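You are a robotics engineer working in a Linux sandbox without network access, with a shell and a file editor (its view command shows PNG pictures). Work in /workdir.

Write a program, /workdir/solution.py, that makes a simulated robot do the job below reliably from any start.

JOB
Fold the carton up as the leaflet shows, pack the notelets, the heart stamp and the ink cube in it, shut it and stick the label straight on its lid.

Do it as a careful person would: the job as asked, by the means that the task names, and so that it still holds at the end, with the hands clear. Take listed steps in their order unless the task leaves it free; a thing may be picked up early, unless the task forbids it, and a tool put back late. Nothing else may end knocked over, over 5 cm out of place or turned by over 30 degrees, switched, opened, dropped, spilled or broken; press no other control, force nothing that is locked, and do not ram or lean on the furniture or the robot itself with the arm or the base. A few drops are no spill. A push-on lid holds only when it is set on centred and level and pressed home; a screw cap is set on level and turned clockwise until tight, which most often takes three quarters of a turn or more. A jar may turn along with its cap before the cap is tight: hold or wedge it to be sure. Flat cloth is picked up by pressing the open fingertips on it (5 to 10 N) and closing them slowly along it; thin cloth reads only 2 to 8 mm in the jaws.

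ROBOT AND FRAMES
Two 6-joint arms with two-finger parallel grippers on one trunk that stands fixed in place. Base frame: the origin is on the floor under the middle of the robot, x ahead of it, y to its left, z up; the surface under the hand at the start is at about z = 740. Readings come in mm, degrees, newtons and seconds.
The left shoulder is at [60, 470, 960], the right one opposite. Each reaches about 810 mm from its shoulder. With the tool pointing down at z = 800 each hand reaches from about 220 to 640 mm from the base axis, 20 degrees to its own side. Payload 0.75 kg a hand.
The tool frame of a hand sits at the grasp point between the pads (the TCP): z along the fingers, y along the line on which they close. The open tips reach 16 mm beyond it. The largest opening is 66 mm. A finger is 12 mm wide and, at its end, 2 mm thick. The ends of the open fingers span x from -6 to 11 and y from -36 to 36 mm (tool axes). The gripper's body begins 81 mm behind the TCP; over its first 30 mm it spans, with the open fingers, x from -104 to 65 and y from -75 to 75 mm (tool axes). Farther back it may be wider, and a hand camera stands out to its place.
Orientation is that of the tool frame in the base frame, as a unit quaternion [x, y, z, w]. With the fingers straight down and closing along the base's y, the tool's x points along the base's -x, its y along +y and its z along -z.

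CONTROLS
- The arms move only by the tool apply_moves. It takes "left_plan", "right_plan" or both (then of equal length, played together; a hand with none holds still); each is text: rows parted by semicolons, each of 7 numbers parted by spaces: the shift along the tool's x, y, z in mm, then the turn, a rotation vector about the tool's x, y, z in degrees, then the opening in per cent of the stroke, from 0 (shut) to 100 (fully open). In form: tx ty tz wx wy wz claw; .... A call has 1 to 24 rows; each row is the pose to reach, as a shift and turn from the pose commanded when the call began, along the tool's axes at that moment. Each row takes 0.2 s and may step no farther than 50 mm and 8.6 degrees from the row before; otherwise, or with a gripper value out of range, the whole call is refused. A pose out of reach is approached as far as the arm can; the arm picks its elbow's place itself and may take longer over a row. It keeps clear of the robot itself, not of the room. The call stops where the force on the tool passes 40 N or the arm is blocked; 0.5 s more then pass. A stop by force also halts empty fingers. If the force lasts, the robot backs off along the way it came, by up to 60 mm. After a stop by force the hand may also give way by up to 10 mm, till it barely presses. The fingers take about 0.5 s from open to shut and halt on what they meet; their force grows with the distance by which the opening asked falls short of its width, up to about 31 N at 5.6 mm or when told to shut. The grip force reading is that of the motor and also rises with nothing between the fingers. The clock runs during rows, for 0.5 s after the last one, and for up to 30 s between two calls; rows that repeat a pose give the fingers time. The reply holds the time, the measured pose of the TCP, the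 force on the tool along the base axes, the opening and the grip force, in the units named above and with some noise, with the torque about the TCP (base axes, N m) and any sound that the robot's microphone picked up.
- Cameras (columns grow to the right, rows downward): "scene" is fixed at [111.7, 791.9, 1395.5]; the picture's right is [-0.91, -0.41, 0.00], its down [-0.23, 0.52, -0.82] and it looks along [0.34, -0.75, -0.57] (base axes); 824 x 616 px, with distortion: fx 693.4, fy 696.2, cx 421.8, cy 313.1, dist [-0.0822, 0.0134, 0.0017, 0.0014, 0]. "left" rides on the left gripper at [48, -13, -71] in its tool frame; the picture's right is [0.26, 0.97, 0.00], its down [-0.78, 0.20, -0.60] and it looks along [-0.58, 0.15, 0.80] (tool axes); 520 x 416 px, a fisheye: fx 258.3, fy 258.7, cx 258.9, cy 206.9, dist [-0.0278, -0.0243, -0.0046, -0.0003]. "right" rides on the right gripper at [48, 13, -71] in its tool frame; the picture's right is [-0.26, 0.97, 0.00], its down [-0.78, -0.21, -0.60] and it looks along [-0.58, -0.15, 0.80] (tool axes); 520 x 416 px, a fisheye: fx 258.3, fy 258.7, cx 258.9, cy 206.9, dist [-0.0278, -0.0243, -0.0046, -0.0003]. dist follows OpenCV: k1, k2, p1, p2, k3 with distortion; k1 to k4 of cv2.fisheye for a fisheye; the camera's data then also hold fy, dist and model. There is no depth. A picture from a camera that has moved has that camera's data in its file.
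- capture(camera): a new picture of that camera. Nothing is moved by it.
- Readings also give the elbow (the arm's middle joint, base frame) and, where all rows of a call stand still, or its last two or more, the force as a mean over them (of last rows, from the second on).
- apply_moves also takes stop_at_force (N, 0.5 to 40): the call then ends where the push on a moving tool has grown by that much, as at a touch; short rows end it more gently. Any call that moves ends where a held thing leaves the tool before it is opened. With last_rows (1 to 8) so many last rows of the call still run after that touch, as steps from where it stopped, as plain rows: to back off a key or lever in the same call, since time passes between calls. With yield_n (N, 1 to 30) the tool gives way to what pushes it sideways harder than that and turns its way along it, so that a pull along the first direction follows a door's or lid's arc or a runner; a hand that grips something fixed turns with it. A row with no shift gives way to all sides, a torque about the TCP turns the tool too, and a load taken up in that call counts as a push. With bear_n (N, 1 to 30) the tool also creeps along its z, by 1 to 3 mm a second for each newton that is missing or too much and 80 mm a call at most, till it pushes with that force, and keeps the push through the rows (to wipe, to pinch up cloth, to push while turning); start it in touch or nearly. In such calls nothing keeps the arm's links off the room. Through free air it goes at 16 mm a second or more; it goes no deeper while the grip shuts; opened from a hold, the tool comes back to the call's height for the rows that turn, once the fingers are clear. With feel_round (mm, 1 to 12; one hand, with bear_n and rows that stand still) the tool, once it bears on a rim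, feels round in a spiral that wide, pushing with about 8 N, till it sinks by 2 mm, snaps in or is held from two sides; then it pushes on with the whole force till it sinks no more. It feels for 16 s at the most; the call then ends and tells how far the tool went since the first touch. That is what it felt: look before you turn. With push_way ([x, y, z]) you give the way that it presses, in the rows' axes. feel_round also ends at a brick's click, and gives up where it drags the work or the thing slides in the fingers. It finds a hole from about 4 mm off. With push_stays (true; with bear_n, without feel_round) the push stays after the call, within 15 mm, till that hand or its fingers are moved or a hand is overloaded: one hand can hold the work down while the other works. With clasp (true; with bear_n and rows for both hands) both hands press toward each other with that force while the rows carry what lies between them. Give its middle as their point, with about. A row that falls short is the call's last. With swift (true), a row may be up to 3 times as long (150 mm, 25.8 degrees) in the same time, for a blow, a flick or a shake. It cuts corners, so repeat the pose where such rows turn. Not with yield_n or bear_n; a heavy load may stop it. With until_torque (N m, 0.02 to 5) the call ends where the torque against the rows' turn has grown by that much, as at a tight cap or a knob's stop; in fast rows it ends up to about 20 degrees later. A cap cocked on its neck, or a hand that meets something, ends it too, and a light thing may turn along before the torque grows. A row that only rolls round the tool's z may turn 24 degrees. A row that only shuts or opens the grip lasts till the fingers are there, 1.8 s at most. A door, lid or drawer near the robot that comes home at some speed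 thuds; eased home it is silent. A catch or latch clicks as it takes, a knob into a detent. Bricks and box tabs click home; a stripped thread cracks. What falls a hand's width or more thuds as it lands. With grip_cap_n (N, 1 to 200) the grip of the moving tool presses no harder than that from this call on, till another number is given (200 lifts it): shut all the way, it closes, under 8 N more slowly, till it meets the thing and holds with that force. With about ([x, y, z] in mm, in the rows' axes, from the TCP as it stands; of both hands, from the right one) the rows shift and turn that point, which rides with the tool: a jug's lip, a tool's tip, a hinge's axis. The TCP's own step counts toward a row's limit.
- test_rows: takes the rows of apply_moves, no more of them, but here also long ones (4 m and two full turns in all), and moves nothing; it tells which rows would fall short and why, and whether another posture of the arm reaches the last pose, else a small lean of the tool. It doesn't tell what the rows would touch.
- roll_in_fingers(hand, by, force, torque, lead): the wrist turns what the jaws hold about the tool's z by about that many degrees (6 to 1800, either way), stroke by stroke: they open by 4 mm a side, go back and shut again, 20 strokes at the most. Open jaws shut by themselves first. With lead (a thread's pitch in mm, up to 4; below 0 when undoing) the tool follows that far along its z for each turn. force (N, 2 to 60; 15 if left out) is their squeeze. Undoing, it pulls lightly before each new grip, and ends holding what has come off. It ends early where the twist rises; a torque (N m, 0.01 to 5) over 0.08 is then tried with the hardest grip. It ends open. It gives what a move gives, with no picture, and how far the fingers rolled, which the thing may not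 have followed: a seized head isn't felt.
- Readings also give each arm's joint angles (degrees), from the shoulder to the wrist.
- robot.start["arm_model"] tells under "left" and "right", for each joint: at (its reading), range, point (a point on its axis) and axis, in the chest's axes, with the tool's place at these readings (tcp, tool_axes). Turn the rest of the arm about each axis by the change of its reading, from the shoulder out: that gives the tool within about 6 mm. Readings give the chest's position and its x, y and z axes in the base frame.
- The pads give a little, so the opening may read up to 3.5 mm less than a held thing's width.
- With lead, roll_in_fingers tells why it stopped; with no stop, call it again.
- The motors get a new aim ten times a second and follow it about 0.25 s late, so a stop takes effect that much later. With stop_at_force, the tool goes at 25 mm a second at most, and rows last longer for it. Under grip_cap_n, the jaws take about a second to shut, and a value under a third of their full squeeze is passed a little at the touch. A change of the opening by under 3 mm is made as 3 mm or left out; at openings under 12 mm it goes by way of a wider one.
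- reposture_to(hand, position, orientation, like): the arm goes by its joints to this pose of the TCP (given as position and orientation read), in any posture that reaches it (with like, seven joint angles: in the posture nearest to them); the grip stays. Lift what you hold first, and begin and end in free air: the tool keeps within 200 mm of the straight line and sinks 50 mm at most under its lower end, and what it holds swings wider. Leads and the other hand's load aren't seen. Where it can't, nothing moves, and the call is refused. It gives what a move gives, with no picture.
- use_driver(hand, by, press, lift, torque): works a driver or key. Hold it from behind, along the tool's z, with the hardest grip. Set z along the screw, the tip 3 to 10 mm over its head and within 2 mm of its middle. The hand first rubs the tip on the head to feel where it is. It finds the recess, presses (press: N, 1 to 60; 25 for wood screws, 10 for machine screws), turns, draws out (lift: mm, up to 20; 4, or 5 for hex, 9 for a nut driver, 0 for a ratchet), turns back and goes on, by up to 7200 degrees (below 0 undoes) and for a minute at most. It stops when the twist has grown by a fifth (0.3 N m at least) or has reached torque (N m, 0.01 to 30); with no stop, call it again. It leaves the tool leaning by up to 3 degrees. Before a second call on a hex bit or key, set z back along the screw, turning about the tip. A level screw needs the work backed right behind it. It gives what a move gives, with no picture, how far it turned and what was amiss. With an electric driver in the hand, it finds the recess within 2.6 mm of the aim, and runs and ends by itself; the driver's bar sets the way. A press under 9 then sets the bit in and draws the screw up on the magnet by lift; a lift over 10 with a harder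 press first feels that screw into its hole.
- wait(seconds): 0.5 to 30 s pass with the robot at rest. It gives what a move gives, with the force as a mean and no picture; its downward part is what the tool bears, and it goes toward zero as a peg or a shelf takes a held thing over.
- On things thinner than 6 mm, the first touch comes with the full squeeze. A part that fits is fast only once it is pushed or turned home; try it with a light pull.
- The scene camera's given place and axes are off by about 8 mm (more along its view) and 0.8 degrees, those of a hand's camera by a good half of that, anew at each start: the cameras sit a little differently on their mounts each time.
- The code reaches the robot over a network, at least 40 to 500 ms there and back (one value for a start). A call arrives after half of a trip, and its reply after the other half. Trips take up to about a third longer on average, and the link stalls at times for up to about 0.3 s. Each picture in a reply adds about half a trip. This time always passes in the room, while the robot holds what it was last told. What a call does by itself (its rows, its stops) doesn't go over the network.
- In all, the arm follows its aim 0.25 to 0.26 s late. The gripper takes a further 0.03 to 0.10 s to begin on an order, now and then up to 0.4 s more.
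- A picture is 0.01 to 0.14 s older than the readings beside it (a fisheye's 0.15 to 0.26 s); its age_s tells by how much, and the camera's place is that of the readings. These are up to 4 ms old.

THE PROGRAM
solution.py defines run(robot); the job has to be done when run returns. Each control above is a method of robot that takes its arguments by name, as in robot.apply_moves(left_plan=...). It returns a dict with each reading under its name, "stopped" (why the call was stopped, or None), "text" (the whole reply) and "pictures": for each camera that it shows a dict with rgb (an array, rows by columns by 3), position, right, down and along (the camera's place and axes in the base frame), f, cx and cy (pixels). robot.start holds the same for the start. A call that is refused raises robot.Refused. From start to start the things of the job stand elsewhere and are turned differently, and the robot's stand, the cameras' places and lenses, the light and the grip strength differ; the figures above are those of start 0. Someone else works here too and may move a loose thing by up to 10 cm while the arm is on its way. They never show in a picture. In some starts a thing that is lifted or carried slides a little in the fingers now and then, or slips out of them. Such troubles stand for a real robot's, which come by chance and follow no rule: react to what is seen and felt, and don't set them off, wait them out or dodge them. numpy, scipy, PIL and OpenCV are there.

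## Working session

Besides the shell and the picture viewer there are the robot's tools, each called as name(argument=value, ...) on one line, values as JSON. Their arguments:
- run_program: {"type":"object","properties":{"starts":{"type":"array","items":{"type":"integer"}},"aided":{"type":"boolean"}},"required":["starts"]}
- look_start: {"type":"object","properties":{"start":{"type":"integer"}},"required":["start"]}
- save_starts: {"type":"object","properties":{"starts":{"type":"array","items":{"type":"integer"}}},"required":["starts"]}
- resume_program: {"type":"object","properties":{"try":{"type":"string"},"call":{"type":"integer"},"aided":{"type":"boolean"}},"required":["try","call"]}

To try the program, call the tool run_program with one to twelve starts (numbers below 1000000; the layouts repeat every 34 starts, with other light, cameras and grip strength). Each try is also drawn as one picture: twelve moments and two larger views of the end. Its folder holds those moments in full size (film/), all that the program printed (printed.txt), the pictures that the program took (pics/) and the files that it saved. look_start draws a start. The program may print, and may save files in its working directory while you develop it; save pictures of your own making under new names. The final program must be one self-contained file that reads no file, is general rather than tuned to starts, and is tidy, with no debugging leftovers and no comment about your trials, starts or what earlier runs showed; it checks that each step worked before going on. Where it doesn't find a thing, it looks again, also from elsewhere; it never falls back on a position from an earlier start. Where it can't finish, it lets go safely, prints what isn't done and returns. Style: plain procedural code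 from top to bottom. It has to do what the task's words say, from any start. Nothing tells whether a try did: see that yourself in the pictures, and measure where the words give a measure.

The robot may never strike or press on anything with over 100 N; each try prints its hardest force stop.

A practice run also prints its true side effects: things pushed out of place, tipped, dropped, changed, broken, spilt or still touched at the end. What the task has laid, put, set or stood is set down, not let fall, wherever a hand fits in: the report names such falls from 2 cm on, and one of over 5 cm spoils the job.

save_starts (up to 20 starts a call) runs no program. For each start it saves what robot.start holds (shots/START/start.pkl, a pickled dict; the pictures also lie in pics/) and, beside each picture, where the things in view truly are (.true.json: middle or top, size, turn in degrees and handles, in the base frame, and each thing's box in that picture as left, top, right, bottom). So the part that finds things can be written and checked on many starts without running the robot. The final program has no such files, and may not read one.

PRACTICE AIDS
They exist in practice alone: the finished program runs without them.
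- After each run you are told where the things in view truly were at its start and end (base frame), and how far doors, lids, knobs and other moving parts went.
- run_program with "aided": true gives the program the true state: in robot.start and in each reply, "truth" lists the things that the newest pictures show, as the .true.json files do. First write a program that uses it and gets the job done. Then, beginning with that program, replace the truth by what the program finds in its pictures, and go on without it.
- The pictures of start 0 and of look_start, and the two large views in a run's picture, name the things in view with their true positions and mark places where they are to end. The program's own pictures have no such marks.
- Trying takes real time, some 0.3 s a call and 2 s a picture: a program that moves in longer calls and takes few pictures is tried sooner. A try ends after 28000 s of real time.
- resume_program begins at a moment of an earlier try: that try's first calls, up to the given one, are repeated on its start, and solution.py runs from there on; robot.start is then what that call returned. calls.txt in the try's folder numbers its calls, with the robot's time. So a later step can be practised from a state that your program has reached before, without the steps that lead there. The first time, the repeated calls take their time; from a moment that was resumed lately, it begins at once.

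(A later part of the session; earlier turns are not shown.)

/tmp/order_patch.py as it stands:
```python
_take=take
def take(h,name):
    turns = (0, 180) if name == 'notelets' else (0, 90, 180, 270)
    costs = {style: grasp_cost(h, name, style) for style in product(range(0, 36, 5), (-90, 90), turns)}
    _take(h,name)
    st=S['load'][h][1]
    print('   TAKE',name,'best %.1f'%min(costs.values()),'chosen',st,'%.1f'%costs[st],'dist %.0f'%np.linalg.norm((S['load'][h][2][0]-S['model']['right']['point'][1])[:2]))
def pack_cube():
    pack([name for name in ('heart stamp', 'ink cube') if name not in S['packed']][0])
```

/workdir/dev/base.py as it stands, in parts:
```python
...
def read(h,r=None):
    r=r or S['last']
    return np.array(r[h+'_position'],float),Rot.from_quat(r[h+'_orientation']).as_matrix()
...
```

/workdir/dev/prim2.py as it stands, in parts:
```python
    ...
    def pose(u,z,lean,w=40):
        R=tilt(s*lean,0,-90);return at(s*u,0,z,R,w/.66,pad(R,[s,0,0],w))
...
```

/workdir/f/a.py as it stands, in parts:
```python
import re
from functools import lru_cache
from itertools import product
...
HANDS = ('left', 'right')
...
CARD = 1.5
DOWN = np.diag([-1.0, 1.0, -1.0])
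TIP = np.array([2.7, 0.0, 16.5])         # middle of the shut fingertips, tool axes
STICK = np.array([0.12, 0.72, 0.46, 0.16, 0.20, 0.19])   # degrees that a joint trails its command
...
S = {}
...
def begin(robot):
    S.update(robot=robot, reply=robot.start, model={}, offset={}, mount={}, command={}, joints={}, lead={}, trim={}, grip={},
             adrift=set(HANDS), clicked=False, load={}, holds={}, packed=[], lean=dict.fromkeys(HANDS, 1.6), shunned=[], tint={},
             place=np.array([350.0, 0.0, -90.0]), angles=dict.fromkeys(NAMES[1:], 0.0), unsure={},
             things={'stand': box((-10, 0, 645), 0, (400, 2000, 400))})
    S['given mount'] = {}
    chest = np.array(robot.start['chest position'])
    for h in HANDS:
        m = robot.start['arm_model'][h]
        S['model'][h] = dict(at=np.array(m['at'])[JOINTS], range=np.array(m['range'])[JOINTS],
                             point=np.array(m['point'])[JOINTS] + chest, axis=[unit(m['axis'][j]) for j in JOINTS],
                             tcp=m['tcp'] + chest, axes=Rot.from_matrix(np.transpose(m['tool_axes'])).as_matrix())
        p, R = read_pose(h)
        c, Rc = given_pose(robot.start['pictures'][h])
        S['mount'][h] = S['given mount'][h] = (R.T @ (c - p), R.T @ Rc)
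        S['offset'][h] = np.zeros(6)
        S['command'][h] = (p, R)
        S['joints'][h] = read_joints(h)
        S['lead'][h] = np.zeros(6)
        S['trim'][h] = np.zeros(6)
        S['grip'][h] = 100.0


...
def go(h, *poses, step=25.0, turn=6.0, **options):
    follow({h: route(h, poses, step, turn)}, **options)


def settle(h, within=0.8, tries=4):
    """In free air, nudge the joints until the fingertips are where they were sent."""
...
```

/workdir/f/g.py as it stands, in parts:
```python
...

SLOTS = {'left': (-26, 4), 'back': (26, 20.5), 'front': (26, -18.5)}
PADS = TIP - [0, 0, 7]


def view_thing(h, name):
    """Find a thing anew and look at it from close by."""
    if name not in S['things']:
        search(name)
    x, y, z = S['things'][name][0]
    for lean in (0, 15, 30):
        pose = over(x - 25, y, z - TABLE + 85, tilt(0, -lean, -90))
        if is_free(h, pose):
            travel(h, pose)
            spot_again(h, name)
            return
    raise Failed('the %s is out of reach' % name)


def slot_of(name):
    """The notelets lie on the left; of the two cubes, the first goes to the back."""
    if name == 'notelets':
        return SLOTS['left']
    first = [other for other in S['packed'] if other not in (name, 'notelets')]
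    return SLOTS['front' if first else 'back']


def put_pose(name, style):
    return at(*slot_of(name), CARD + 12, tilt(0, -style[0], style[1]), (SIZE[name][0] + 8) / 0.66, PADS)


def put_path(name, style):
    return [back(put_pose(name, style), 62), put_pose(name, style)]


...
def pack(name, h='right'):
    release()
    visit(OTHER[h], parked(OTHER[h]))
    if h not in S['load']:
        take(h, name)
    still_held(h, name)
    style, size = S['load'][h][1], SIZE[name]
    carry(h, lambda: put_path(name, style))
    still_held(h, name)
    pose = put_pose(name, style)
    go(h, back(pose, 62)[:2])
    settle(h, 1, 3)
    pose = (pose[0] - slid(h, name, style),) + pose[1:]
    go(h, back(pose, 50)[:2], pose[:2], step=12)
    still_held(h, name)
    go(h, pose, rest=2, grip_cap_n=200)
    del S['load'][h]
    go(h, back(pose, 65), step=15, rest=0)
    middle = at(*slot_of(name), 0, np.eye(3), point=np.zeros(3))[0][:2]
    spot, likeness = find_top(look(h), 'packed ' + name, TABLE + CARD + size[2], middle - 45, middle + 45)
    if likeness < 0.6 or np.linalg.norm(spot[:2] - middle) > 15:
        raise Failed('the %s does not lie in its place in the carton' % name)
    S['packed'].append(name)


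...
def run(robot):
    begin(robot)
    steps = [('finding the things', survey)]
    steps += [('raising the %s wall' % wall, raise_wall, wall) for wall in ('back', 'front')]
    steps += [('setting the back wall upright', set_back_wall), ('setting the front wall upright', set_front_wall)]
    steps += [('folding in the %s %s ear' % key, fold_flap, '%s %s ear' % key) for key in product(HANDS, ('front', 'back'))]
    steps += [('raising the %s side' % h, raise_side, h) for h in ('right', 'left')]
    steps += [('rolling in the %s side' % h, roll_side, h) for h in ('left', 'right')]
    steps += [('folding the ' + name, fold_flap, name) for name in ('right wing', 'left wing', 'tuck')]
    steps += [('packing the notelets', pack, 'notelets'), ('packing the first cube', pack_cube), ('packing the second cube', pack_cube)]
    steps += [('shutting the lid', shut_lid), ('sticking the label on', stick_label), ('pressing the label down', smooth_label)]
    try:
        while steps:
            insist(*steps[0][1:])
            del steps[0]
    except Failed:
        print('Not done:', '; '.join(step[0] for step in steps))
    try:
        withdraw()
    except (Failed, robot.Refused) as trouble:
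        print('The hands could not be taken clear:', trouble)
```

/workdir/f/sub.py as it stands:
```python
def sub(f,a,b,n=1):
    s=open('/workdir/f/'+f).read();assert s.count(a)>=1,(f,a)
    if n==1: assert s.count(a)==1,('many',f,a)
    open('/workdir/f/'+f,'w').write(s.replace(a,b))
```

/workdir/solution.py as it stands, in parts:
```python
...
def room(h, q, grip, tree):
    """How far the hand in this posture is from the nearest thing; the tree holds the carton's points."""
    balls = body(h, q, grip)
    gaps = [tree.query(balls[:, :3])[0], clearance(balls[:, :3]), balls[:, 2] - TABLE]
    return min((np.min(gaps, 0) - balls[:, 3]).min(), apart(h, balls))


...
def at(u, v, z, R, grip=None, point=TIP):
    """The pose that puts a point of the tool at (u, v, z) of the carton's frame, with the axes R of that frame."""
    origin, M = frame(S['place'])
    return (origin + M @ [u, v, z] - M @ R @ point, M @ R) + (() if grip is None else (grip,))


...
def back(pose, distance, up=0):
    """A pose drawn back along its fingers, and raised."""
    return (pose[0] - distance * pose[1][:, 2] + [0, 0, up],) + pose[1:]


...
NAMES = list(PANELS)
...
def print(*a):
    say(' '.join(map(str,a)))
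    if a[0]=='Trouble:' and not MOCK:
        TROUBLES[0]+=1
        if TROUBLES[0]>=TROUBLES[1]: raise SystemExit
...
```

```bash
cd /workdir/f; cat > /tmp/ed.py <<'E'
from sub import sub
sub('a.py', '''import re
from functools''', '''"""Fold the gift carton, pack it, shut it and stick the label on its lid.

The hand cameras first measure the arms on the flat blank and then follow the carton's panels from step to step. One hand holds
the carton down while the other bends a panel far enough for it to spring back to where it belongs. Before each step the
carton is slid to a place where both hands have room. Lengths are in mm, angles in degrees and forces in N.
"""
import re
from functools''')
sub('a.py', '''DOWN = np.diag([-1.0, 1.0, -1.0])
''', '')
sub('a.py', '''S = {}
''', '''S = {}                                   # all that is known about the arms, the carton and the table
''')
sub('a.py', '''load={}, holds={}, packed=[], lean=dict.fromkeys(HANDS, 1.6), shunned=[], tint={},
             place=np.array([350.0, 0.0, -90.0]), angles=dict.fromkeys(NAMES[1:], 0.0), unsure={},''',
'''load={}, holds={}, packed=[], lean=dict.fromkeys(HANDS, 1.6), shunned=[], tint={},
             place=np.array([350.0, 0.0, -90.0]), angles=dict.fromkeys(NAMES[1:], 0.0), unsure={}, slots={},''')
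sub('g.py', '''SLOTS = {'left': (-26, 4), 'back': (26, 20.5), 'front': (26, -18.5)}
''', '''LEFT_SLOT, BACK_SLOT, FRONT_SLOT = (-26, 4), (26, 20.5), (26, -18.5)
''')
sub('g.py', '''def slot_of(name):
    """The notelets lie on the left; of the two cubes, the first goes to the back."""
    if name == 'notelets':
        return SLOTS['left']
    first = [other for other in S['packed'] if other not in (name, 'notelets')]
    return SLOTS['front' if first else 'back']
''', '''def share_slots():
    """The notelets lie on the left. The slot at the back, over which the hand can lean, is kept for the ink cube if that is far off."""
    stamp, ink = [np.linalg.norm((S['things'][name][0] - S['model']['right']['point'][1])[:2]) for name in ('heart stamp', 'ink cube')]
    slots = (FRONT_SLOT, BACK_SLOT) if ink > max(stamp, 500) else (BACK_SLOT, FRONT_SLOT)
    S['slots'] = {'notelets': LEFT_SLOT, 'heart stamp': slots[0], 'ink cube': slots[1]}
''')
sub('g.py', '''    return at(*slot_of(name), CARD + 12,''', '''    return at(*S['slots'][name], CARD + 12,''')
sub('g.py', '''    return [back(put_pose(name, style), 62), put_pose(name, style)]''', '''    return [back(put_pose(name, style), 38, 24), put_pose(name, style)]''')
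sub('g.py', '''    view_thing(h, name)
    turns =''', '''    view_thing(h, name)
    if name != 'ink cube':
        share_slots()
    turns =''')
sub('g.py', '''    pose = put_pose(name, style)
    go(h, back(pose, 62)[:2])
    settle(h, 1, 3)''', '''    above, pose = put_path(name, style)
    go(h, above[:2])
    settle(h, 1, 3)''')
sub('g.py', '''    go(h, back(pose, 50)[:2], pose[:2], step=12)''', '''    go(h, back(pose, 26, 24)[:2], back(pose, 0, 24)[:2], pose[:2], step=12)''')
sub('g.py', '''at(*slot_of(name), 0, np.eye(3)''', '''at(*S['slots'][name], 0, np.eye(3)''')
sub('g.py', '''def pack_cube():
    """Go on with the cube that is under way, or else begin with the one that is farther off."""
    cubes = [name for name in ('heart stamp', 'ink cube') if name not in S['packed']]
    shoulder = S['model']['right']['point'][1]
    pack(max(cubes, key=lambda name: np.linalg.norm(S['things'][name][0] - shoulder) if name in S['things'] else np.inf))


''', '')
sub('g.py', '''    steps += [('packing the notelets', pack, 'notelets'), ('packing the first cube', pack_cube), ('packing the second cube', pack_cube)]
''', '''    steps += [('packing the ' + name, pack, name) for name in ('notelets', 'heart stamp', 'ink cube')]
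''')
E
PYTHONPATH=/workdir/f python3 /tmp/ed.py; grep -n "slot" g.py | cut -c1-120; ./b "HIGH=140;TROUBLES[1]=99;QUIET=True"; head -n 7 /tmp/order_patch.py >> ../solution.py; ./allmock 3 26 28 29 0 18 | cut -c1-150; for n in 3 26 28 29 0 18; do echo "$n $(grep TAKE /tmp/mock_$n.txt | tr -s ' ' | tr '\n' ';')"; done; grep -h "slid\|Trouble" ../runs/079_start162/loud.txt
```

```text
356:def share_slots():
357:    """The notelets lie on the left. The slot at the back, over which the hand can lean, is kept for the ink cube if
359:    slots = (FRONT_SLOT, BACK_SLOT) if ink > max(stamp, 500) else (BACK_SLOT, FRONT_SLOT)
360:    S['slots'] = {'notelets': LEFT_SLOT, 'heart stamp': slots[0], 'ink cube': slots[1]}
364:    return at(*S['slots'][name], CARD + 12, tilt(0, -style[0], style[1]), (SIZE[name][0] + 8) / 0.66, PADS)
393:        share_slots()
440:    middle = at(*S['slots'][name], 0, np.eye(3), point=np.zeros(3))[0][:2]
3 drags 10 KeyError: 'notelets' KeyError: 'notelets'
26 drags 5 KeyError: 'notelets' KeyError: 'notelets'
28 drags 6 KeyError: 'notelets' KeyError: 'notelets'
29 drags 6 KeyError: 'notelets' KeyError: 'notelets'
0 drags 7 KeyError: 'notelets' KeyError: 'notelets'
18 drags 8 KeyError: 'notelets' KeyError: 'notelets'
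3 
26 
28 
29 
0 
18 
   slid (15, 90, 180) [ 0.6  0.2 -0. ] 0.80
   slid (35, 90, 180) [-2.  -0.7  0. ] 0.74
   slid (5, 90, 0) [-1.9 -0.7  0. ] 0.89
```

```bash
cd /workdir/f; ./b "HIGH=140;TROUBLES[1]=99;QUIET=True"; cat >> ../solution.py <<'E'
_take=take
def take(h,name):
    _take(h,name);st=S['load'][h][1]
    print('   TAKE',name,st,S['slots'][name])
E
./allmock 3 26 28 29 0 18 | cut -c1-150; for n in 3 26 28 29 0 18; do echo "$n $(grep TAKE /tmp/mock_$n.txt | tr -s ' ' | tr '\n' ';')"; done; sed -n 340,445p g.py | grep -v "^$" | head -100
```

```text
3 drags 10  1282 calls 734 
26 drags 5  1149 calls 641 
28 drags 7  1174 calls 672 
29 drags 6  1164 calls 658 
0 drags 7  1173 calls 678 
18 drags 8  1232 calls 712 
3  TAKE notelets (15, 90, 180) (-26, 4); TAKE heart stamp (0, 90, 270) (26, -18.5); TAKE ink cube (15, 90, 270) (26, 20.5);
26  TAKE notelets (15, 90, 0) (-26, 4); TAKE heart stamp (10, 90, 0) (26, -18.5); TAKE ink cube (35, 90, 0) (26, 20.5);
28  TAKE notelets (15, 90, 180) (-26, 4); TAKE heart stamp (0, 90, 270) (26, -18.5); TAKE ink cube (20, 90, 270) (26, 20.5);
29  TAKE notelets (10, 90, 180) (-26, 4); TAKE heart stamp (0, 90, 270) (26, -18.5); TAKE ink cube (15, 90, 270) (26, 20.5);
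0  TAKE notelets (25, -90, 180) (-26, 4); TAKE heart stamp (15, 90, 180) (26, 20.5); TAKE ink cube (0, 90, 90) (26, -18.5);
18  TAKE notelets (15, 90, 180) (-26, 4); TAKE heart stamp (0, 90, 270) (26, -18.5); TAKE ink cube (15, 90, 270) (26, 20.5);
def view_thing(h, name):
    """Find a thing anew and look at it from close by."""
    if name not in S['things']:
        search(name)
    x, y, z = S['things'][name][0]
    for lean in (0, 15, 30):
        pose = over(x - 25, y, z - TABLE + 85, tilt(0, -lean, -90))
        if is_free(h, pose):
            travel(h, pose)
            spot_again(h, name)
            return
    raise Failed('the %s is out of reach' % name)
def share_slots():
    """The notelets lie on the left. The slot at the back, over which the hand can lean, is kept for the ink cube if that is far off."""
    stamp, ink = [np.linalg.norm((S['things'][name][0] - S['model']['right']['point'][1])[:2]) for name in ('heart stamp', 'ink cube')]
    slots = (FRONT_SLOT, BACK_SLOT) if ink > max(stamp, 500) else (BACK_SLOT, FRONT_SLOT)
    S['slots'] = {'notelets': LEFT_SLOT, 'heart stamp': slots[0], 'ink cube': slots[1]}
def put_pose(name, style):
    return at(*S['slots'][name], CARD + 12, tilt(0, -style[0], style[1]), (SIZE[name][0] + 8) / 0.66, PADS)
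def put_path(name, style):
    return [back(put_pose(name, style), 38, 24), put_pose(name, style)]
def take_pose(name, style):
    """A style is the hand's lean and its camera's side in the carton, and how the thing is turned there."""
    centre, R, half = S['things'][name]
    R = R @ rot('z', style[2]) @ tilt(0, -style[0], style[1])
    return centre + [0, 0, 12 - half[2]] - R @ PADS, R, 100
def grasp_cost(h, name, style):
    take, put = take_pose(name, style), put_pose(name, style)
    balls, inside = hand_at(h, take), hand_at(h, put)
    others = np.min([box_gap(balls[:, :3], *thing) for key, thing in S['things'].items() if key not in (name, 'board')], 0)
    walls = carton_points()
    walls = cKDTree(walls[walls[:, 2] > TABLE + 3])
    q, spare = postures(h, np.array([take[0], back(take, 0, 50)[0]]), np.array([take[1]] * 2))
    ease = min(spare.min() - 1.5, q[:, 4].min() - 8, (np.minimum(others, walls.query(balls[:, :3])[0]) - balls[:, 3]).min() - 2,
               (walls.query(inside[:, :3])[0] - inside[:, 3]).min())
    return price(ease) + style[0] / 20 + abs(q[0] - postures(h, *put[:2])[0]).max() / 100
def take(h, name):
    view_thing(h, name)
    if name != 'ink cube':
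        share_slots()
    turns = (0, 180) if name == 'notelets' else (0, 90, 180, 270)
    costs = {style: grasp_cost(h, name, style) for style in product(range(0, 36, 5), (-90, 90), turns)}
    origin, M = frame(S['place'])
    if all(abs((S['things'][name][0] - origin) @ M[:, :2]) < (70, 45)):
        style = min(costs, key=costs.get)   # it lies askew in the carton and would move along with that
    else:
        style = arrange(costs, lambda style: [(h, put_path(name, style))], costs.get)
    travel(h, back(take_pose(name, style), 0, 45))
    if spot_again(h, name) > 12:
        raise Failed('the %s has been moved' % name)
    style = min([style[:2] + (turn,) for turn in turns], key=lambda style: np.linalg.norm(take_pose(name, style)[1] - aim(h)[1]))
    pose = take_pose(name, style)
    go(h, back(pose, 0, 25), pose, step=15)
    settle(h, 1.5, 2)
    go(h, opened(pose, 0), rest=4, grip_cap_n=20)
    if not -5 < opening(h) - SIZE[name][0] < 3:
        raise Failed('the %s is not well between the fingers' % name)
    S['load'][h] = name, style, pose
    del S['things'][name]
    go(h, back(pose, 0, 40)[:2], step=15, rest=0)
def still_held(h, name):
    if opening(h) < SIZE[name][0] - 8 or S['reply'][h + '_grip_force'] < 5:
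        del S['load'][h]
        raise Failed('the %s has slipped out of the fingers' % name)
def pack(name, h='right'):
    release()
    visit(OTHER[h], parked(OTHER[h]))
    if h not in S['load']:
        take(h, name)
    still_held(h, name)
    style, size = S['load'][h][1], SIZE[name]
    carry(h, lambda: put_path(name, style))
    still_held(h, name)
    above, pose = put_path(name, style)
    go(h, above[:2])
    settle(h, 1, 3)
    pose = (pose[0] - slid(h, name, style),) + pose[1:]
    go(h, back(pose, 26, 24)[:2], back(pose, 0, 24)[:2], pose[:2], step=12)
    still_held(h, name)
    go(h, pose, rest=2, grip_cap_n=200)
    del S['load'][h]
    go(h, back(pose, 65), step=15, rest=0)
    middle = at(*S['slots'][name], 0, np.eye(3), point=np.zeros(3))[0][:2]
    spot, likeness = find_top(look(h), 'packed ' + name, TABLE + CARD + size[2], middle - 45, middle + 45)
    if likeness < 0.6 or np.linalg.norm(spot[:2] - middle) > 15:
        raise Failed('the %s does not lie in its place in the carton' % name)
    S['packed'].append(name)
```

```bash
cd /workdir/f; mkdir -p old/v083; cp a.py b.py c.py d.py e.py g.py old/v083/; cat a.py b.py c.py d.py e.py g.py > ../solution.py; cd ..; python3 -c "
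import ast,builtins,re
s=open('solution.py').read();g={};exec(s,g);t=ast.parse(s)
known=set(g)|set(dir(builtins))
for f in t.body:
    if isinstance(f,ast.FunctionDef):
        loc={n.id for n in ast.walk(f) if isinstance(n,ast.Name) and isinstance(n.ctx,ast.Store)}|{a.arg for a in ast.walk(f) if isinstance(a,ast.arg)}|{n.name for n in ast.walk(f) if isinstance(n,(ast.FunctionDef,ast.ExceptHandler))}
        bad={n.id for n in ast.walk(f) if isinstance(n,ast.Name)}-loc-known
        if bad: print(f.name,bad)
        un={n.id for n in ast.walk(f) if isinstance(n,ast.Name) and isinstance(n.ctx,ast.Store)}-{n.id for n in ast.walk(f) if isinstance(n,ast.Name) and isinstance(n.ctx,ast.Load)}-{'_'}
        if un: print('unused local',f.name,un)
print(len(s.splitlines()))"; grep -n "open(\|pickle\|truth\|import os" solution.py; grep -n "print(" solution.py
```

```text
2116
2045:        print('The label sits %.0f degrees askew.' % abs(turn))
2078:            print('Trouble:', trouble)
2112:        print('Not done:', '; '.join(step[0] for step in steps))
2116:        print('The hands could not be taken clear:', trouble)
```

run_program(starts=[228,229,230,231,232,233,234,235,236,237,238,239])

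```text
start 228: the program ran to its end; ended at 1277 s after 698 calls; force stops 0; side effects: none; picture: runs/083_start228/film.png
truly, at the start (base frame, mm): carton middle [416.0, -32.0, 741.0], turned -114.0 degrees; notelets middle [508.0, -286.0, 755.0], turned 173.0 degrees; carton inside top [420.0, -34.0, 742.0], turned -114.0 degrees; heart stamp middle [481.0, -373.0, 757.0], turned 162.0 degrees; ink cube middle [481.0, -454.0, 755.0], turned 175.0 degrees; label middle [427.0, 351.0, 815.0], turned -114.0 degrees; carton front wall middle [352.0, -3.0, 741.0], turned to 0.0 degrees (shut 90.0, open 0.0); carton right inner wall middle [352.0, -173.0, 741.0], turned to -0.0 degrees (shut 90.0, open 0.0); carton left front ear middle [391.0, 81.0, 741.0], turned to -0.0 degrees (shut 90.0, open 0.0); carton right wall top middle [363.0, -149.0, 741.0], turned to -0.0 degrees (shut 90.0, open 0.0); carton right outer wall middle [374.0, -124.0, 741.0], turned to -0.0 degrees (shut 90.0, open 0.0); carton right front ear middle [315.0, -88.0, 741.0], turned to -0.0 degrees (shut 90.0, open 0.0); carton left outer wall middle [457.0, 60.0, 741.0], turned to -0.0 degrees (shut 90.0, open 0.0); carton right back ear middle [441.0, -145.0, 741.0], turned to 0.0 degrees (shut 90.0, open 0.0); carton left wall top middle [469.0, 85.0, 741.0], turned to -0.0 degrees (shut 90.0, open 0.0); carton back wall middle [481.0, -61.0, 741.0], turned to -0.0 degrees (shut 90.0, open 0.0)
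truly, at the end (base frame, mm): carton inside top [372.0, 0.0, 742.0], turned -67.0 degrees; label middle [376.0, -17.0, 790.0], turned -67.0 degrees; label feeder middle [471.0, 331.0, 777.0], turned -114.0 degrees; gift box parts board middle [492.0, -370.0, 743.0], turned 169.0 degrees; carton left wall top middle [340.0, 67.0, 791.0], turned to 89.3 degrees (shut 90.0, open 0.0); carton right wall top middle [397.0, -70.0, 791.0], turned to 90.2 degrees (shut 90.0, open 0.0); carton left outer wall middle [339.0, 69.0, 766.0], turned to 89.4 degrees (shut 90.0, open 0.0); carton left inner wall middle [341.0, 64.0, 767.0], turned to 89.9 degrees (shut 90.0, open 0.0); carton right outer wall middle [398.0, -72.0, 766.0], turned to 89.4 degrees (shut 90.0, open 0.0); carton right lid wing middle [395.0, -64.0, 771.0], turned to 88.8 degrees (shut 90.0, open 0.0); carton right inner wall middle [396.0, -67.0, 767.0], turned to 89.0 degrees (shut 90.0, open 0.0); carton lid middle [369.0, -1.0, 789.0], turned to 91.4 degrees (shut 90.0, open 0.0); carton back wall middle [411.0, 16.0, 766.0], turned to 91.2 degrees (shut 90.0, open 0.0); carton front wall middle [326.0, -19.0, 766.0], turned to 89.3 degrees (shut 90.0, open 0.0); carton tuck flap middle [328.0, -19.0, 765.0], turned to 88.1 degrees (shut 90.0, open 0.0)
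truly, parts that move: carton front wall turns from 90 (shut) to 0 (open) degrees: 0 at the start, -0.3 to 160.4 on the way, 89.3 at the end; carton right inner wall turns from 90 (shut) to 0 (open) degrees: -0 at the start, -0 to 106.3 on the way, 89 at the end; carton left front ear turns from 90 (shut) to 0 (open) degrees: -0 at the start, -52.1 to 145 on the way, 89.4 at the end; carton right wall top turns from 90 (shut) to 0 (open) degrees: -0 at the start, -3.1 to 102.7 on the way, 90.2 at the end; carton right outer wall turns from 90 (shut) to 0 (open) degrees: -0 at the start, -11.9 to 90.3 on the way, 89.4 at the end; carton right front ear turns from 90 (shut) to 0 (open) degrees: -0 at the start, -52.5 to 140.5 on the way, 89.4 at the end; carton left outer wall turns from 90 (shut) to 0 (open) degrees: -0 at the start, -12.2 to 90.5 on the way, 89.4 at the end; carton right back ear turns from 90 (shut) to 0 (open) degrees: 0 at the start, -58.1 to 147.9 on the way, 89.4 at the end

start 229: the program ran to its end; ended at 1275 s after 724 calls; force stops 0; side effects: none; picture: runs/083_start229/film.png
truly, at the start (base frame, mm): carton middle [361.0, 59.0, 741.0], turned -99.0 degrees; notelets middle [378.0, -291.0, 755.0], turned -76.0 degrees; carton inside top [365.0, 59.0, 742.0], turned -99.0 degrees; heart stamp middle [468.0, -285.0, 757.0], turned -87.0 degrees; ink cube middle [544.0, -256.0, 755.0], turned -74.0 degrees; label middle [430.0, 328.0, 815.0], turned -79.0 degrees; carton front wall middle [291.0, 70.0, 741.0], turned to 0.0 degrees (shut 90.0, open 0.0); carton left outer wall middle [377.0, 159.0, 741.0], turned to -0.0 degrees (shut 90.0, open 0.0); carton back wall middle [431.0, 48.0, 741.0], turned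 to -0.0 degrees (shut 90.0, open 0.0); carton left front ear middle [307.0, 162.0, 741.0], turned to -0.0 degrees (shut 90.0, open 0.0); carton left wall top middle [381.0, 186.0, 741.0], turned to -0.0 degrees (shut 90.0, open 0.0); carton left back ear middle [444.0, 141.0, 741.0], turned to 0.0 degrees (shut 90.0, open 0.0); carton right outer wall middle [346.0, -40.0, 741.0], turned to -0.0 degrees (shut 90.0, open 0.0); carton right front ear middle [278.0, -22.0, 741.0], turned to -0.0 degrees (shut 90.0, open 0.0); carton right back ear middle [415.0, -43.0, 741.0], turned to 0.0 degrees (shut 90.0, open 0.0); carton left inner wall middle [385.0, 212.0, 741.0], turned to -0.0 degrees (shut 90.0, open 0.0)
truly, at the end (base frame, mm): carton inside top [390.0, 37.0, 742.0], turned -71.0 degrees; label middle [394.0, 17.0, 790.0], turned -70.0 degrees; label feeder middle [477.0, 337.0, 777.0], turned -79.0 degrees; gift box parts board middle [461.0, -276.0, 743.0], turned -80.0 degrees; carton left wall top middle [362.0, 106.0, 791.0], turned to 87.7 degrees (shut 90.0, open 0.0); carton left outer wall middle [361.0, 108.0, 766.0], turned to 89.5 degrees (shut 90.0, open 0.0); carton left lid wing middle [364.0, 100.0, 771.0], turned to 88.8 degrees (shut 90.0, open 0.0); carton left inner wall middle [363.0, 103.0, 767.0], turned to 91.5 degrees (shut 90.0, open 0.0); carton lid middle [386.0, 36.0, 789.0], turned to 91.4 degrees (shut 90.0, open 0.0); carton right wall top middle [410.0, -34.0, 791.0], turned to 88.5 degrees (shut 90.0, open 0.0); carton back wall middle [429.0, 51.0, 766.0], turned to 91.2 degrees (shut 90.0, open 0.0); carton right outer wall middle [410.0, -36.0, 766.0], turned to 89.4 degrees (shut 90.0, open 0.0); carton right lid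 wing middle [408.0, -28.0, 771.0], turned to 88.8 degrees (shut 90.0, open 0.0); carton right inner wall middle [409.0, -31.0, 767.0], turned to 90.6 degrees (shut 90.0, open 0.0); carton tuck flap middle [344.0, 22.0, 765.0], turned to 88.0 degrees (shut 90.0, open 0.0); carton front wall middle [342.0, 21.0, 766.0], turned to 89.3 degrees (shut 90.0, open 0.0)
truly, parts that move: carton front wall turns from 90 (shut) to 0 (open) degrees: 0 at the start, -1.4 to 155.6 on the way, 89.3 at the end; carton left outer wall turns from 90 (shut) to 0 (open) degrees: -0 at the start, -11.2 to 90.4 on the way, 89.5 at the end; carton back wall turns from 90 (shut) to 0 (open) degrees: -0 at the start, -0 to 96.3 on the way, 91.2 at the end; carton left front ear turns from 90 (shut) to 0 (open) degrees: -0 at the start, -35.8 to 140.1 on the way, 89.4 at the end; carton left wall top turns from 90 (shut) to 0 (open) degrees: -0 at the start, -3 to 90.8 on the way, 87.7 at the end; carton left back ear turns from 90 (shut) to 0 (open) degrees: 0 at the start, -50.9 to 148.9 on the way, 89.4 at the end; carton right outer wall turns from 90 (shut) to 0 (open) degrees: -0 at the start, -7.9 to 90.4 on the way, 89.4 at the end; carton right front ear turns from 90 (shut) to 0 (open) degrees: -0 at the start, -34.9 to 139.8 on the way, 89.4 at the end

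start 230: the program ran to its end; ended at 1585 s after 742 calls; force stops 0; side effects: none; picture: runs/083_start230/film.png
truly, at the start (base frame, mm): carton middle [403.0, 61.0, 741.0], turned -115.0 degrees; notelets middle [562.0, -296.0, 755.0], turned -90.0 degrees; carton inside top [407.0, 59.0, 742.0], turned -115.0 degrees; heart stamp middle [651.0, -312.0, 757.0], turned -101.0 degrees; ink cube middle [732.0, -303.0, 755.0], turned -88.0 degrees; label middle [477.0, 402.0, 815.0], turned -92.0 degrees; carton front wall middle [339.0, 91.0, 741.0], turned to 0.0 degrees (shut 90.0, open 0.0); carton left front ear middle [380.0, 174.0, 741.0], turned to -0.0 degrees (shut 90.0, open 0.0); carton right front ear middle [301.0, 6.0, 741.0], turned to -0.0 degrees (shut 90.0, open 0.0); carton left outer wall middle [446.0, 152.0, 741.0], turned to -0.0 degrees (shut 90.0, open 0.0); carton left wall top middle [458.0, 177.0, 741.0], turned to -0.0 degrees (shut 90.0, open 0.0); carton left inner wall middle [469.0, 201.0, 741.0], turned to -0.0 degrees (shut 90.0, open 0.0); carton right outer wall middle [360.0, -31.0, 741.0], turned to -0.0 degrees (shut 90.0, open 0.0); carton right inner wall middle [337.0, -79.0, 741.0], turned to -0.0 degrees (shut 90.0, open 0.0); carton back wall middle [467.0, 30.0, 741.0], turned to -0.0 degrees (shut 90.0, open 0.0); carton right wall top middle [348.0, -55.0, 741.0], turned to -0.0 degrees (shut 90.0, open 0.0)
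truly, at the end (base frame, mm): carton inside top [384.0, 22.0, 742.0], turned -66.0 degrees; label middle [390.0, 1.0, 790.0], turned -66.0 degrees; label feeder middle [525.0, 400.0, 777.0], turned -92.0 degrees; carton left wall top middle [351.0, 88.0, 791.0], turned to 90.5 degrees (shut 90.0, open 0.0); carton left outer wall middle [350.0, 90.0, 766.0], turned to 89.4 degrees (shut 90.0, open 0.0); carton left lid wing middle [353.0, 83.0, 771.0], turned to 88.8 degrees (shut 90.0, open 0.0); carton left inner wall middle [352.0, 86.0, 767.0], turned to 88.7 degrees (shut 90.0, open 0.0); carton right wall top middle [410.0, -47.0, 791.0], turned to 90.1 degrees (shut 90.0, open 0.0); carton right outer wall middle [411.0, -49.0, 766.0], turned to 89.4 degrees (shut 90.0, open 0.0); carton right lid wing middle [407.0, -42.0, 771.0], turned to 88.8 degrees (shut 90.0, open 0.0); carton right inner wall middle [409.0, -44.0, 767.0], turned to 89.0 degrees (shut 90.0, open 0.0); carton lid middle [381.0, 21.0, 789.0], turned to 91.4 degrees (shut 90.0, open 0.0); carton back wall middle [422.0, 39.0, 766.0], turned to 91.2 degrees (shut 90.0, open 0.0); carton front wall middle [338.0, 2.0, 766.0], turned to 89.3 degrees (shut 90.0, open 0.0); carton tuck flap middle [340.0, 3.0, 765.0], turned to 88.0 degrees (shut 90.0, open 0.0); gift box parts board middle [647.0, -302.0, 743.0], turned -94.0 degrees
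truly, parts that move: carton front wall turns from 90 (shut) to 0 (open) degrees: 0 at the start, -2 to 155.8 on the way, 89.3 at the end; carton left front ear turns from 90 (shut) to 0 (open) degrees: -0 at the start, -36.3 to 140.2 on the way, 89.4 at the end; carton right front ear turns from 90 (shut) to 0 (open) degrees: -0 at the start, -37 to 145.2 on the way, 89.4 at the end; carton left outer wall turns from 90 (shut) to 0 (open) degrees: -0 at the start, -13.6 to 90.1 on the way, 89.4 at the end; carton left wall top turns from 90 (shut) to 0 (open) degrees: -0 at the start, -1.9 to 95.4 on the way, 90.5 at the end; carton left inner wall turns from 90 (shut) to 0 (open) degrees: -0 at the start, -0 to 107.2 on the way, 88.7 at the end; carton right outer wall turns from 90 (shut) to 0 (open) degrees: -0 at the start, -13.4 to 90.5 on the way, 89.4 at the end; carton right inner wall turns from 90 (shut) to 0 (open) degrees: -0 at the start, -0 to 105.4 on the way, 89 at the end
Trouble: the heart stamp has been moved

start 231: the program ran to its end; ended at 1418 s after 812 calls; force stops 0; side effects: none; picture: runs/083_start231/film.png
truly, at the start (base frame, mm): carton middle [319.0, -16.0, 741.0], turned -95.0 degrees; notelets middle [455.0, -362.0, 755.0], turned 137.0 degrees; carton inside top [323.0, -16.0, 742.0], turned -95.0 degrees; heart stamp middle [382.0, -417.0, 757.0], turned 126.0 degrees; ink cube middle [335.0, -483.0, 755.0], turned 139.0 degrees; label middle [325.0, 280.0, 815.0], turned -103.0 degrees; carton back wall middle [389.0, -23.0, 741.0], turned to -0.0 degrees (shut 90.0, open 0.0); carton left back ear middle [396.0, 70.0, 741.0], turned to 0.0 degrees (shut 90.0, open 0.0); carton left outer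 wall middle [328.0, 85.0, 741.0], turned to -0.0 degrees (shut 90.0, open 0.0); carton left wall top middle [330.0, 112.0, 741.0], turned to -0.0 degrees (shut 90.0, open 0.0); carton front wall middle [248.0, -10.0, 741.0], turned to 0.0 degrees (shut 90.0, open 0.0); carton left front ear middle [258.0, 83.0, 741.0], turned to -0.0 degrees (shut 90.0, open 0.0); carton left inner wall middle [333.0, 138.0, 741.0], turned to -0.0 degrees (shut 90.0, open 0.0); carton lid middle [459.0, -29.0, 741.0], turned to -0.0 degrees (shut 90.0, open 0.0); carton left lid wing middle [468.0, 56.0, 741.0], turned to 0.0 degrees (shut 90.0, open 0.0); carton right back ear middle [379.0, -115.0, 741.0], turned to 0.0 degrees (shut 90.0, open 0.0)
truly, at the end (base frame, mm): carton inside top [380.0, 35.0, 742.0], turned -101.0 degrees; label middle [368.0, 16.0, 790.0], turned -100.0 degrees; label feeder middle [371.0, 269.0, 777.0], turned -104.0 degrees; carton left wall top middle [390.0, 108.0, 791.0], turned to 92.8 degrees (shut 90.0, open 0.0); gift box parts board middle [393.0, -421.0, 743.0], turned 133.0 degrees; carton left outer wall middle [391.0, 110.0, 766.0], turned to 89.5 degrees (shut 90.0, open 0.0); carton left lid wing middle [389.0, 102.0, 771.0], turned to 88.8 degrees (shut 90.0, open 0.0); carton left inner wall middle [390.0, 105.0, 766.0], turned to 86.3 degrees (shut 90.0, open 0.0); carton lid middle [376.0, 35.0, 789.0], turned to 91.5 degrees (shut 90.0, open 0.0); carton right wall top middle [362.0, -37.0, 791.0], turned to 92.6 degrees (shut 90.0, open 0.0); carton front wall middle [331.0, 44.0, 766.0], turned to 89.3 degrees (shut 90.0, open 0.0); carton tuck flap middle [333.0, 44.0, 765.0], turned to 88.0 degrees (shut 90.0, open 0.0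); carton right outer wall middle [362.0, -39.0, 766.0], turned to 89.5 degrees (shut 90.0, open 0.0); carton right lid wing middle [363.0, -31.0, 771.0], turned to 88.8 degrees (shut 90.0, open 0.0); carton right inner wall middle [363.0, -34.0, 766.0], turned to 86.6 degrees (shut 90.0, open 0.0); carton back wall middle [421.0, 27.0, 766.0], turned to 91.2 degrees (shut 90.0, open 0.0)
truly, parts that move: carton back wall turns from 90 (shut) to 0 (open) degrees: -0 at the start, -0 to 98.2 on the way, 91.2 at the end; carton left back ear turns from 90 (shut) to 0 (open) degrees: 0 at the start, -59 to 147.5 on the way, 89.4 at the end; carton left outer wall turns from 90 (shut) to 0 (open) degrees: -0 at the start, -11.6 to 90.5 on the way, 89.5 at the end; carton left wall top turns from 90 (shut) to 0 (open) degrees: -0 at the start, -3.1 to 101.2 on the way, 92.8 at the end; carton front wall turns from 90 (shut) to 0 (open) degrees: 0 at the start, -1.2 to 155.6 on the way, 89.3 at the end; carton left front ear turns from 90 (shut) to 0 (open) degrees: -0 at the start, -34.7 to 136.5 on the way, 89.4 at the end; carton left inner wall turns from 90 (shut) to 0 (open) degrees: -0 at the start, -0 to 97.1 on the way, 86.3 at the end; carton lid turns from 90 (shut) to 0 (open) degrees: -0 at the start, -69.8 to 91.5 on the way, 91.5 at the end

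start 232: the program ran to its end; ended at 1231 s after 708 calls; force stops 0; side effects: none; picture: runs/083_start232/film.png
truly, at the start (base frame, mm): carton middle [359.0, 87.0, 741.0], turned -92.0 degrees; notelets middle [430.0, -310.0, 755.0], turned -59.0 degrees; carton inside top [363.0, 87.0, 742.0], turned -92.0 degrees; heart stamp middle [514.0, -278.0, 757.0], turned -70.0 degrees; ink cube middle [579.0, -227.0, 755.0], turned -57.0 degrees; label middle [383.0, 363.0, 815.0], turned -93.0 degrees; carton front wall middle [289.0, 89.0, 741.0], turned to 0.0 degrees (shut 90.0, open 0.0); carton back wall middle [430.0, 85.0, 741.0], turned to -0.0 degrees (shut 90.0, open 0.0); carton left outer wall middle [362.0, 188.0, 741.0], turned to -0.0 degrees (shut 90.0, open 0.0); carton left front ear middle [293.0, 182.0, 741.0], turned to -0.0 degrees (shut 90.0, open 0.0); carton right outer wall middle [356.0, -14.0, 741.0], turned to -0.0 degrees (shut 90.0, open 0.0); carton right front ear middle [287.0, -4.0, 741.0], turned to -0.0 degrees (shut 90.0, open 0.0); carton left wall top middle [363.0, 215.0, 741.0], turned to -0.0 degrees (shut 90.0, open 0.0); carton left back ear middle [431.0, 177.0, 741.0], turned to 0.0 degrees (shut 90.0, open 0.0); carton right back ear middle [425.0, -8.0, 741.0], turned to 0.0 degrees (shut 90.0, open 0.0); carton right wall top middle [355.0, -41.0, 741.0], turned to -0.0 degrees (shut 90.0, open 0.0)
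truly, at the end (base frame, mm): carton inside top [413.0, 68.0, 742.0], turned -66.0 degrees; label middle [419.0, 47.0, 790.0], turned -66.0 degrees; label feeder middle [431.0, 361.0, 777.0], turned -93.0 degrees; carton left wall top middle [380.0, 134.0, 791.0], turned to 87.7 degrees (shut 90.0, open 0.0); carton left outer wall middle [379.0, 136.0, 766.0], turned to 89.4 degrees (shut 90.0, open 0.0); carton left lid wing middle [382.0, 129.0, 771.0], turned to 88.8 degrees (shut 90.0, open 0.0); carton left inner wall middle [381.0, 132.0, 767.0], turned to 91.5 degrees (shut 90.0, open 0.0); gift box parts board middle [505.0, -271.0, 743.0], turned -63.0 degrees; carton lid middle [410.0, 67.0, 789.0], turned to 91.4 degrees (shut 90.0, open 0.0); carton tuck flap middle [369.0, 49.0, 765.0], turned to 88.1 degrees (shut 90.0, open 0.0); carton front wall middle [367.0, 48.0, 766.0], turned to 89.3 degrees (shut 90.0, open 0.0); carton right wall top middle [439.0, -1.0, 791.0], turned to 87.3 degrees (shut 90.0, open 0.0); carton right lid wing middle [437.0, 5.0, 771.0], turned to 88.8 degrees (shut 90.0, open 0.0); carton right inner wall middle [438.0, 2.0, 767.0], turned to 91.9 degrees (shut 90.0, open 0.0); carton right outer wall middle [440.0, -3.0, 766.0], turned to 89.5 degrees (shut 90.0, open 0.0); gift box leaflet middle [696.0, 157.0, 873.0], turned -82.0 degrees
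truly, parts that move: carton front wall turns from 90 (shut) to 0 (open) degrees: 0 at the start, -1.4 to 159.2 on the way, 89.3 at the end; carton back wall turns from 90 (shut) to 0 (open) degrees: -0 at the start, -0 to 97.9 on the way, 91.2 at the end; carton left outer wall turns from 90 (shut) to 0 (open) degrees: -0 at the start, -12.3 to 90 on the way, 89.4 at the end; carton left front ear turns from 90 (shut) to 0 (open) degrees: -0 at the start, -47.8 to 140.9 on the way, 89.4 at the end; carton right outer wall turns from 90 (shut) to 0 (open) degrees: -0 at the start, -13.6 to 90.5 on the way, 89.5 at the end; carton right front ear turns from 90 (shut) to 0 (open) degrees: -0 at the start, -47 to 140 on the way, 89.4 at the end; carton left wall top turns from 90 (shut) to 0 (open) degrees: -0 at the start, -3.6 to 94.9 on the way, 87.7 at the end; carton left back ear turns from 90 (shut) to 0 (open) degrees: 0 at the start, -68.5 to 148.3 on the way, 89.4 at the end

start 233: the program ran to its end; ended at 1276 s after 727 calls; force stops 3, the hardest at 40 N; side effects: none; picture: runs/083_start233/film.png
truly, at the start (base frame, mm): carton middle [436.0, -126.0, 741.0], turned -106.0 degrees; notelets middle [468.0, -461.0, 755.0], turned -84.0 degrees; carton inside top [440.0, -127.0, 742.0], turned -106.0 degrees; heart stamp middle [558.0, -468.0, 757.0], turned -95.0 degrees; ink cube middle [637.0, -450.0, 755.0], turned -82.0 degrees; label middle [441.0, 240.0, 815.0], turned -77.0 degrees; carton left front ear middle [395.0, -18.0, 741.0], turned to -0.0 degrees (shut 90.0, open 0.0); carton front wall middle [368.0, -107.0, 741.0], turned to 0.0 degrees (shut 90.0, open 0.0); carton left outer wall middle [464.0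, -29.0, 741.0], turned to -0.0 degrees (shut 90.0, open 0.0); carton left wall top middle [471.0, -3.0, 741.0], turned to -0.0 degrees (shut 90.0, open 0.0); carton left inner wall middle [478.0, 23.0, 741.0], turned to -0.0 degrees (shut 90.0, open 0.0); carton right front ear middle [344.0, -197.0, 741.0], turned to -0.0 degrees (shut 90.0, open 0.0); carton left back ear middle [528.0, -56.0, 741.0], turned to 0.0 degrees (shut 90.0, open 0.0); carton right outer wall middle [409.0, -223.0, 741.0], turned to -0.0 degrees (shut 90.0, open 0.0); carton back wall middle [505.0, -146.0, 741.0], turned to -0.0 degrees (shut 90.0, open 0.0); label feeder middle [488.0, 251.0, 777.0], turned -77.0 degrees
truly, at the end (base frame, mm): carton middle [385.0, -44.0, 741.0], turned -94.0 degrees; notelets middle [468.0, -461.0, 755.0], turned -84.0 degrees; carton inside top [389.0, -44.0, 742.0], turned -94.0 degrees; heart stamp middle [558.0, -468.0, 757.0], turned -95.0 degrees; ink cube middle [637.0, -450.0, 755.0], turned -82.0 degrees; label middle [441.0, 240.0, 815.0], turned -77.0 degrees; carton right inner wall middle [374.0, -195.0, 762.0], turned to 12.7 degrees (shut 90.0, open 0.0); label feeder middle [488.0, 251.0, 777.0], turned -77.0 degrees; carton right lid wing middle [479.0, -137.0, 814.0], turned to -0.3 degrees (shut 90.0, open 0.0); carton right wall top middle [376.0, -171.0, 751.0], turned to 1.0 degrees (shut 90.0, open 0.0); carton right front ear middle [344.0, -117.0, 769.0], turned to 83.2 degrees (shut 90.0, open 0.0); carton right back ear middle [415.0, -121.0, 769.0], turned to 85.7 degrees (shut 90.0, open 0.0); carton right outer wall middle [378.0, -144.0, 746.0], turned to 11.5 degrees (shut 90.0, open 0.0); carton left wall top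 middle [392.0, 55.0, 787.0], turned to 44.0 degrees (shut 90.0, open 0.0); carton tuck flap middle [539.0, -55.0, 852.0], turned to -0.0 degrees (shut 90.0, open 0.0); carton lid middle [485.0, -51.0, 814.0], turned to -34.8 degrees (shut 90.0, open 0.0)
truly, parts that move: carton left front ear turns from 90 (shut) to 0 (open) degrees: -0 at the start, -27.5 to 144.4 on the way, 83.8 at the end; carton front wall turns from 90 (shut) to 0 (open) degrees: 0 at the start, -1.3 to 152.8 on the way, 70.4 at the end; carton left outer wall turns from 90 (shut) to 0 (open) degrees: -0 at the start, -12.6 to 108.8 on the way, 60.7 at the end; carton left wall top turns from 90 (shut) to 0 (open) degrees: -0 at the start, -2.5 to 79 on the way, 44 at the end; carton left inner wall turns from 90 (shut) to 0 (open) degrees: -0 at the start, -0 to 125.6 on the way, 66.4 at the end; carton right front ear turns from 90 (shut) to 0 (open) degrees: -0 at the start, -27.5 to 143.7 on the way, 83.2 at the end; carton left back ear turns from 90 (shut) to 0 (open) degrees: 0 at the start, -50.1 to 148.5 on the way, 85.6 at the end; carton right outer wall turns from 90 (shut) to 0 (open) degrees: -0 at the start, -11.1 to 88.2 on the way, 11.5 at the end
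Trouble: the left inner wall does not click home
Trouble: the left inner wall does not click home
Trouble: stopped in row 4 (left hand): the force on the tool passed its limit at 40 N (the readings are from after the stop); the commanded pose is now the measured one
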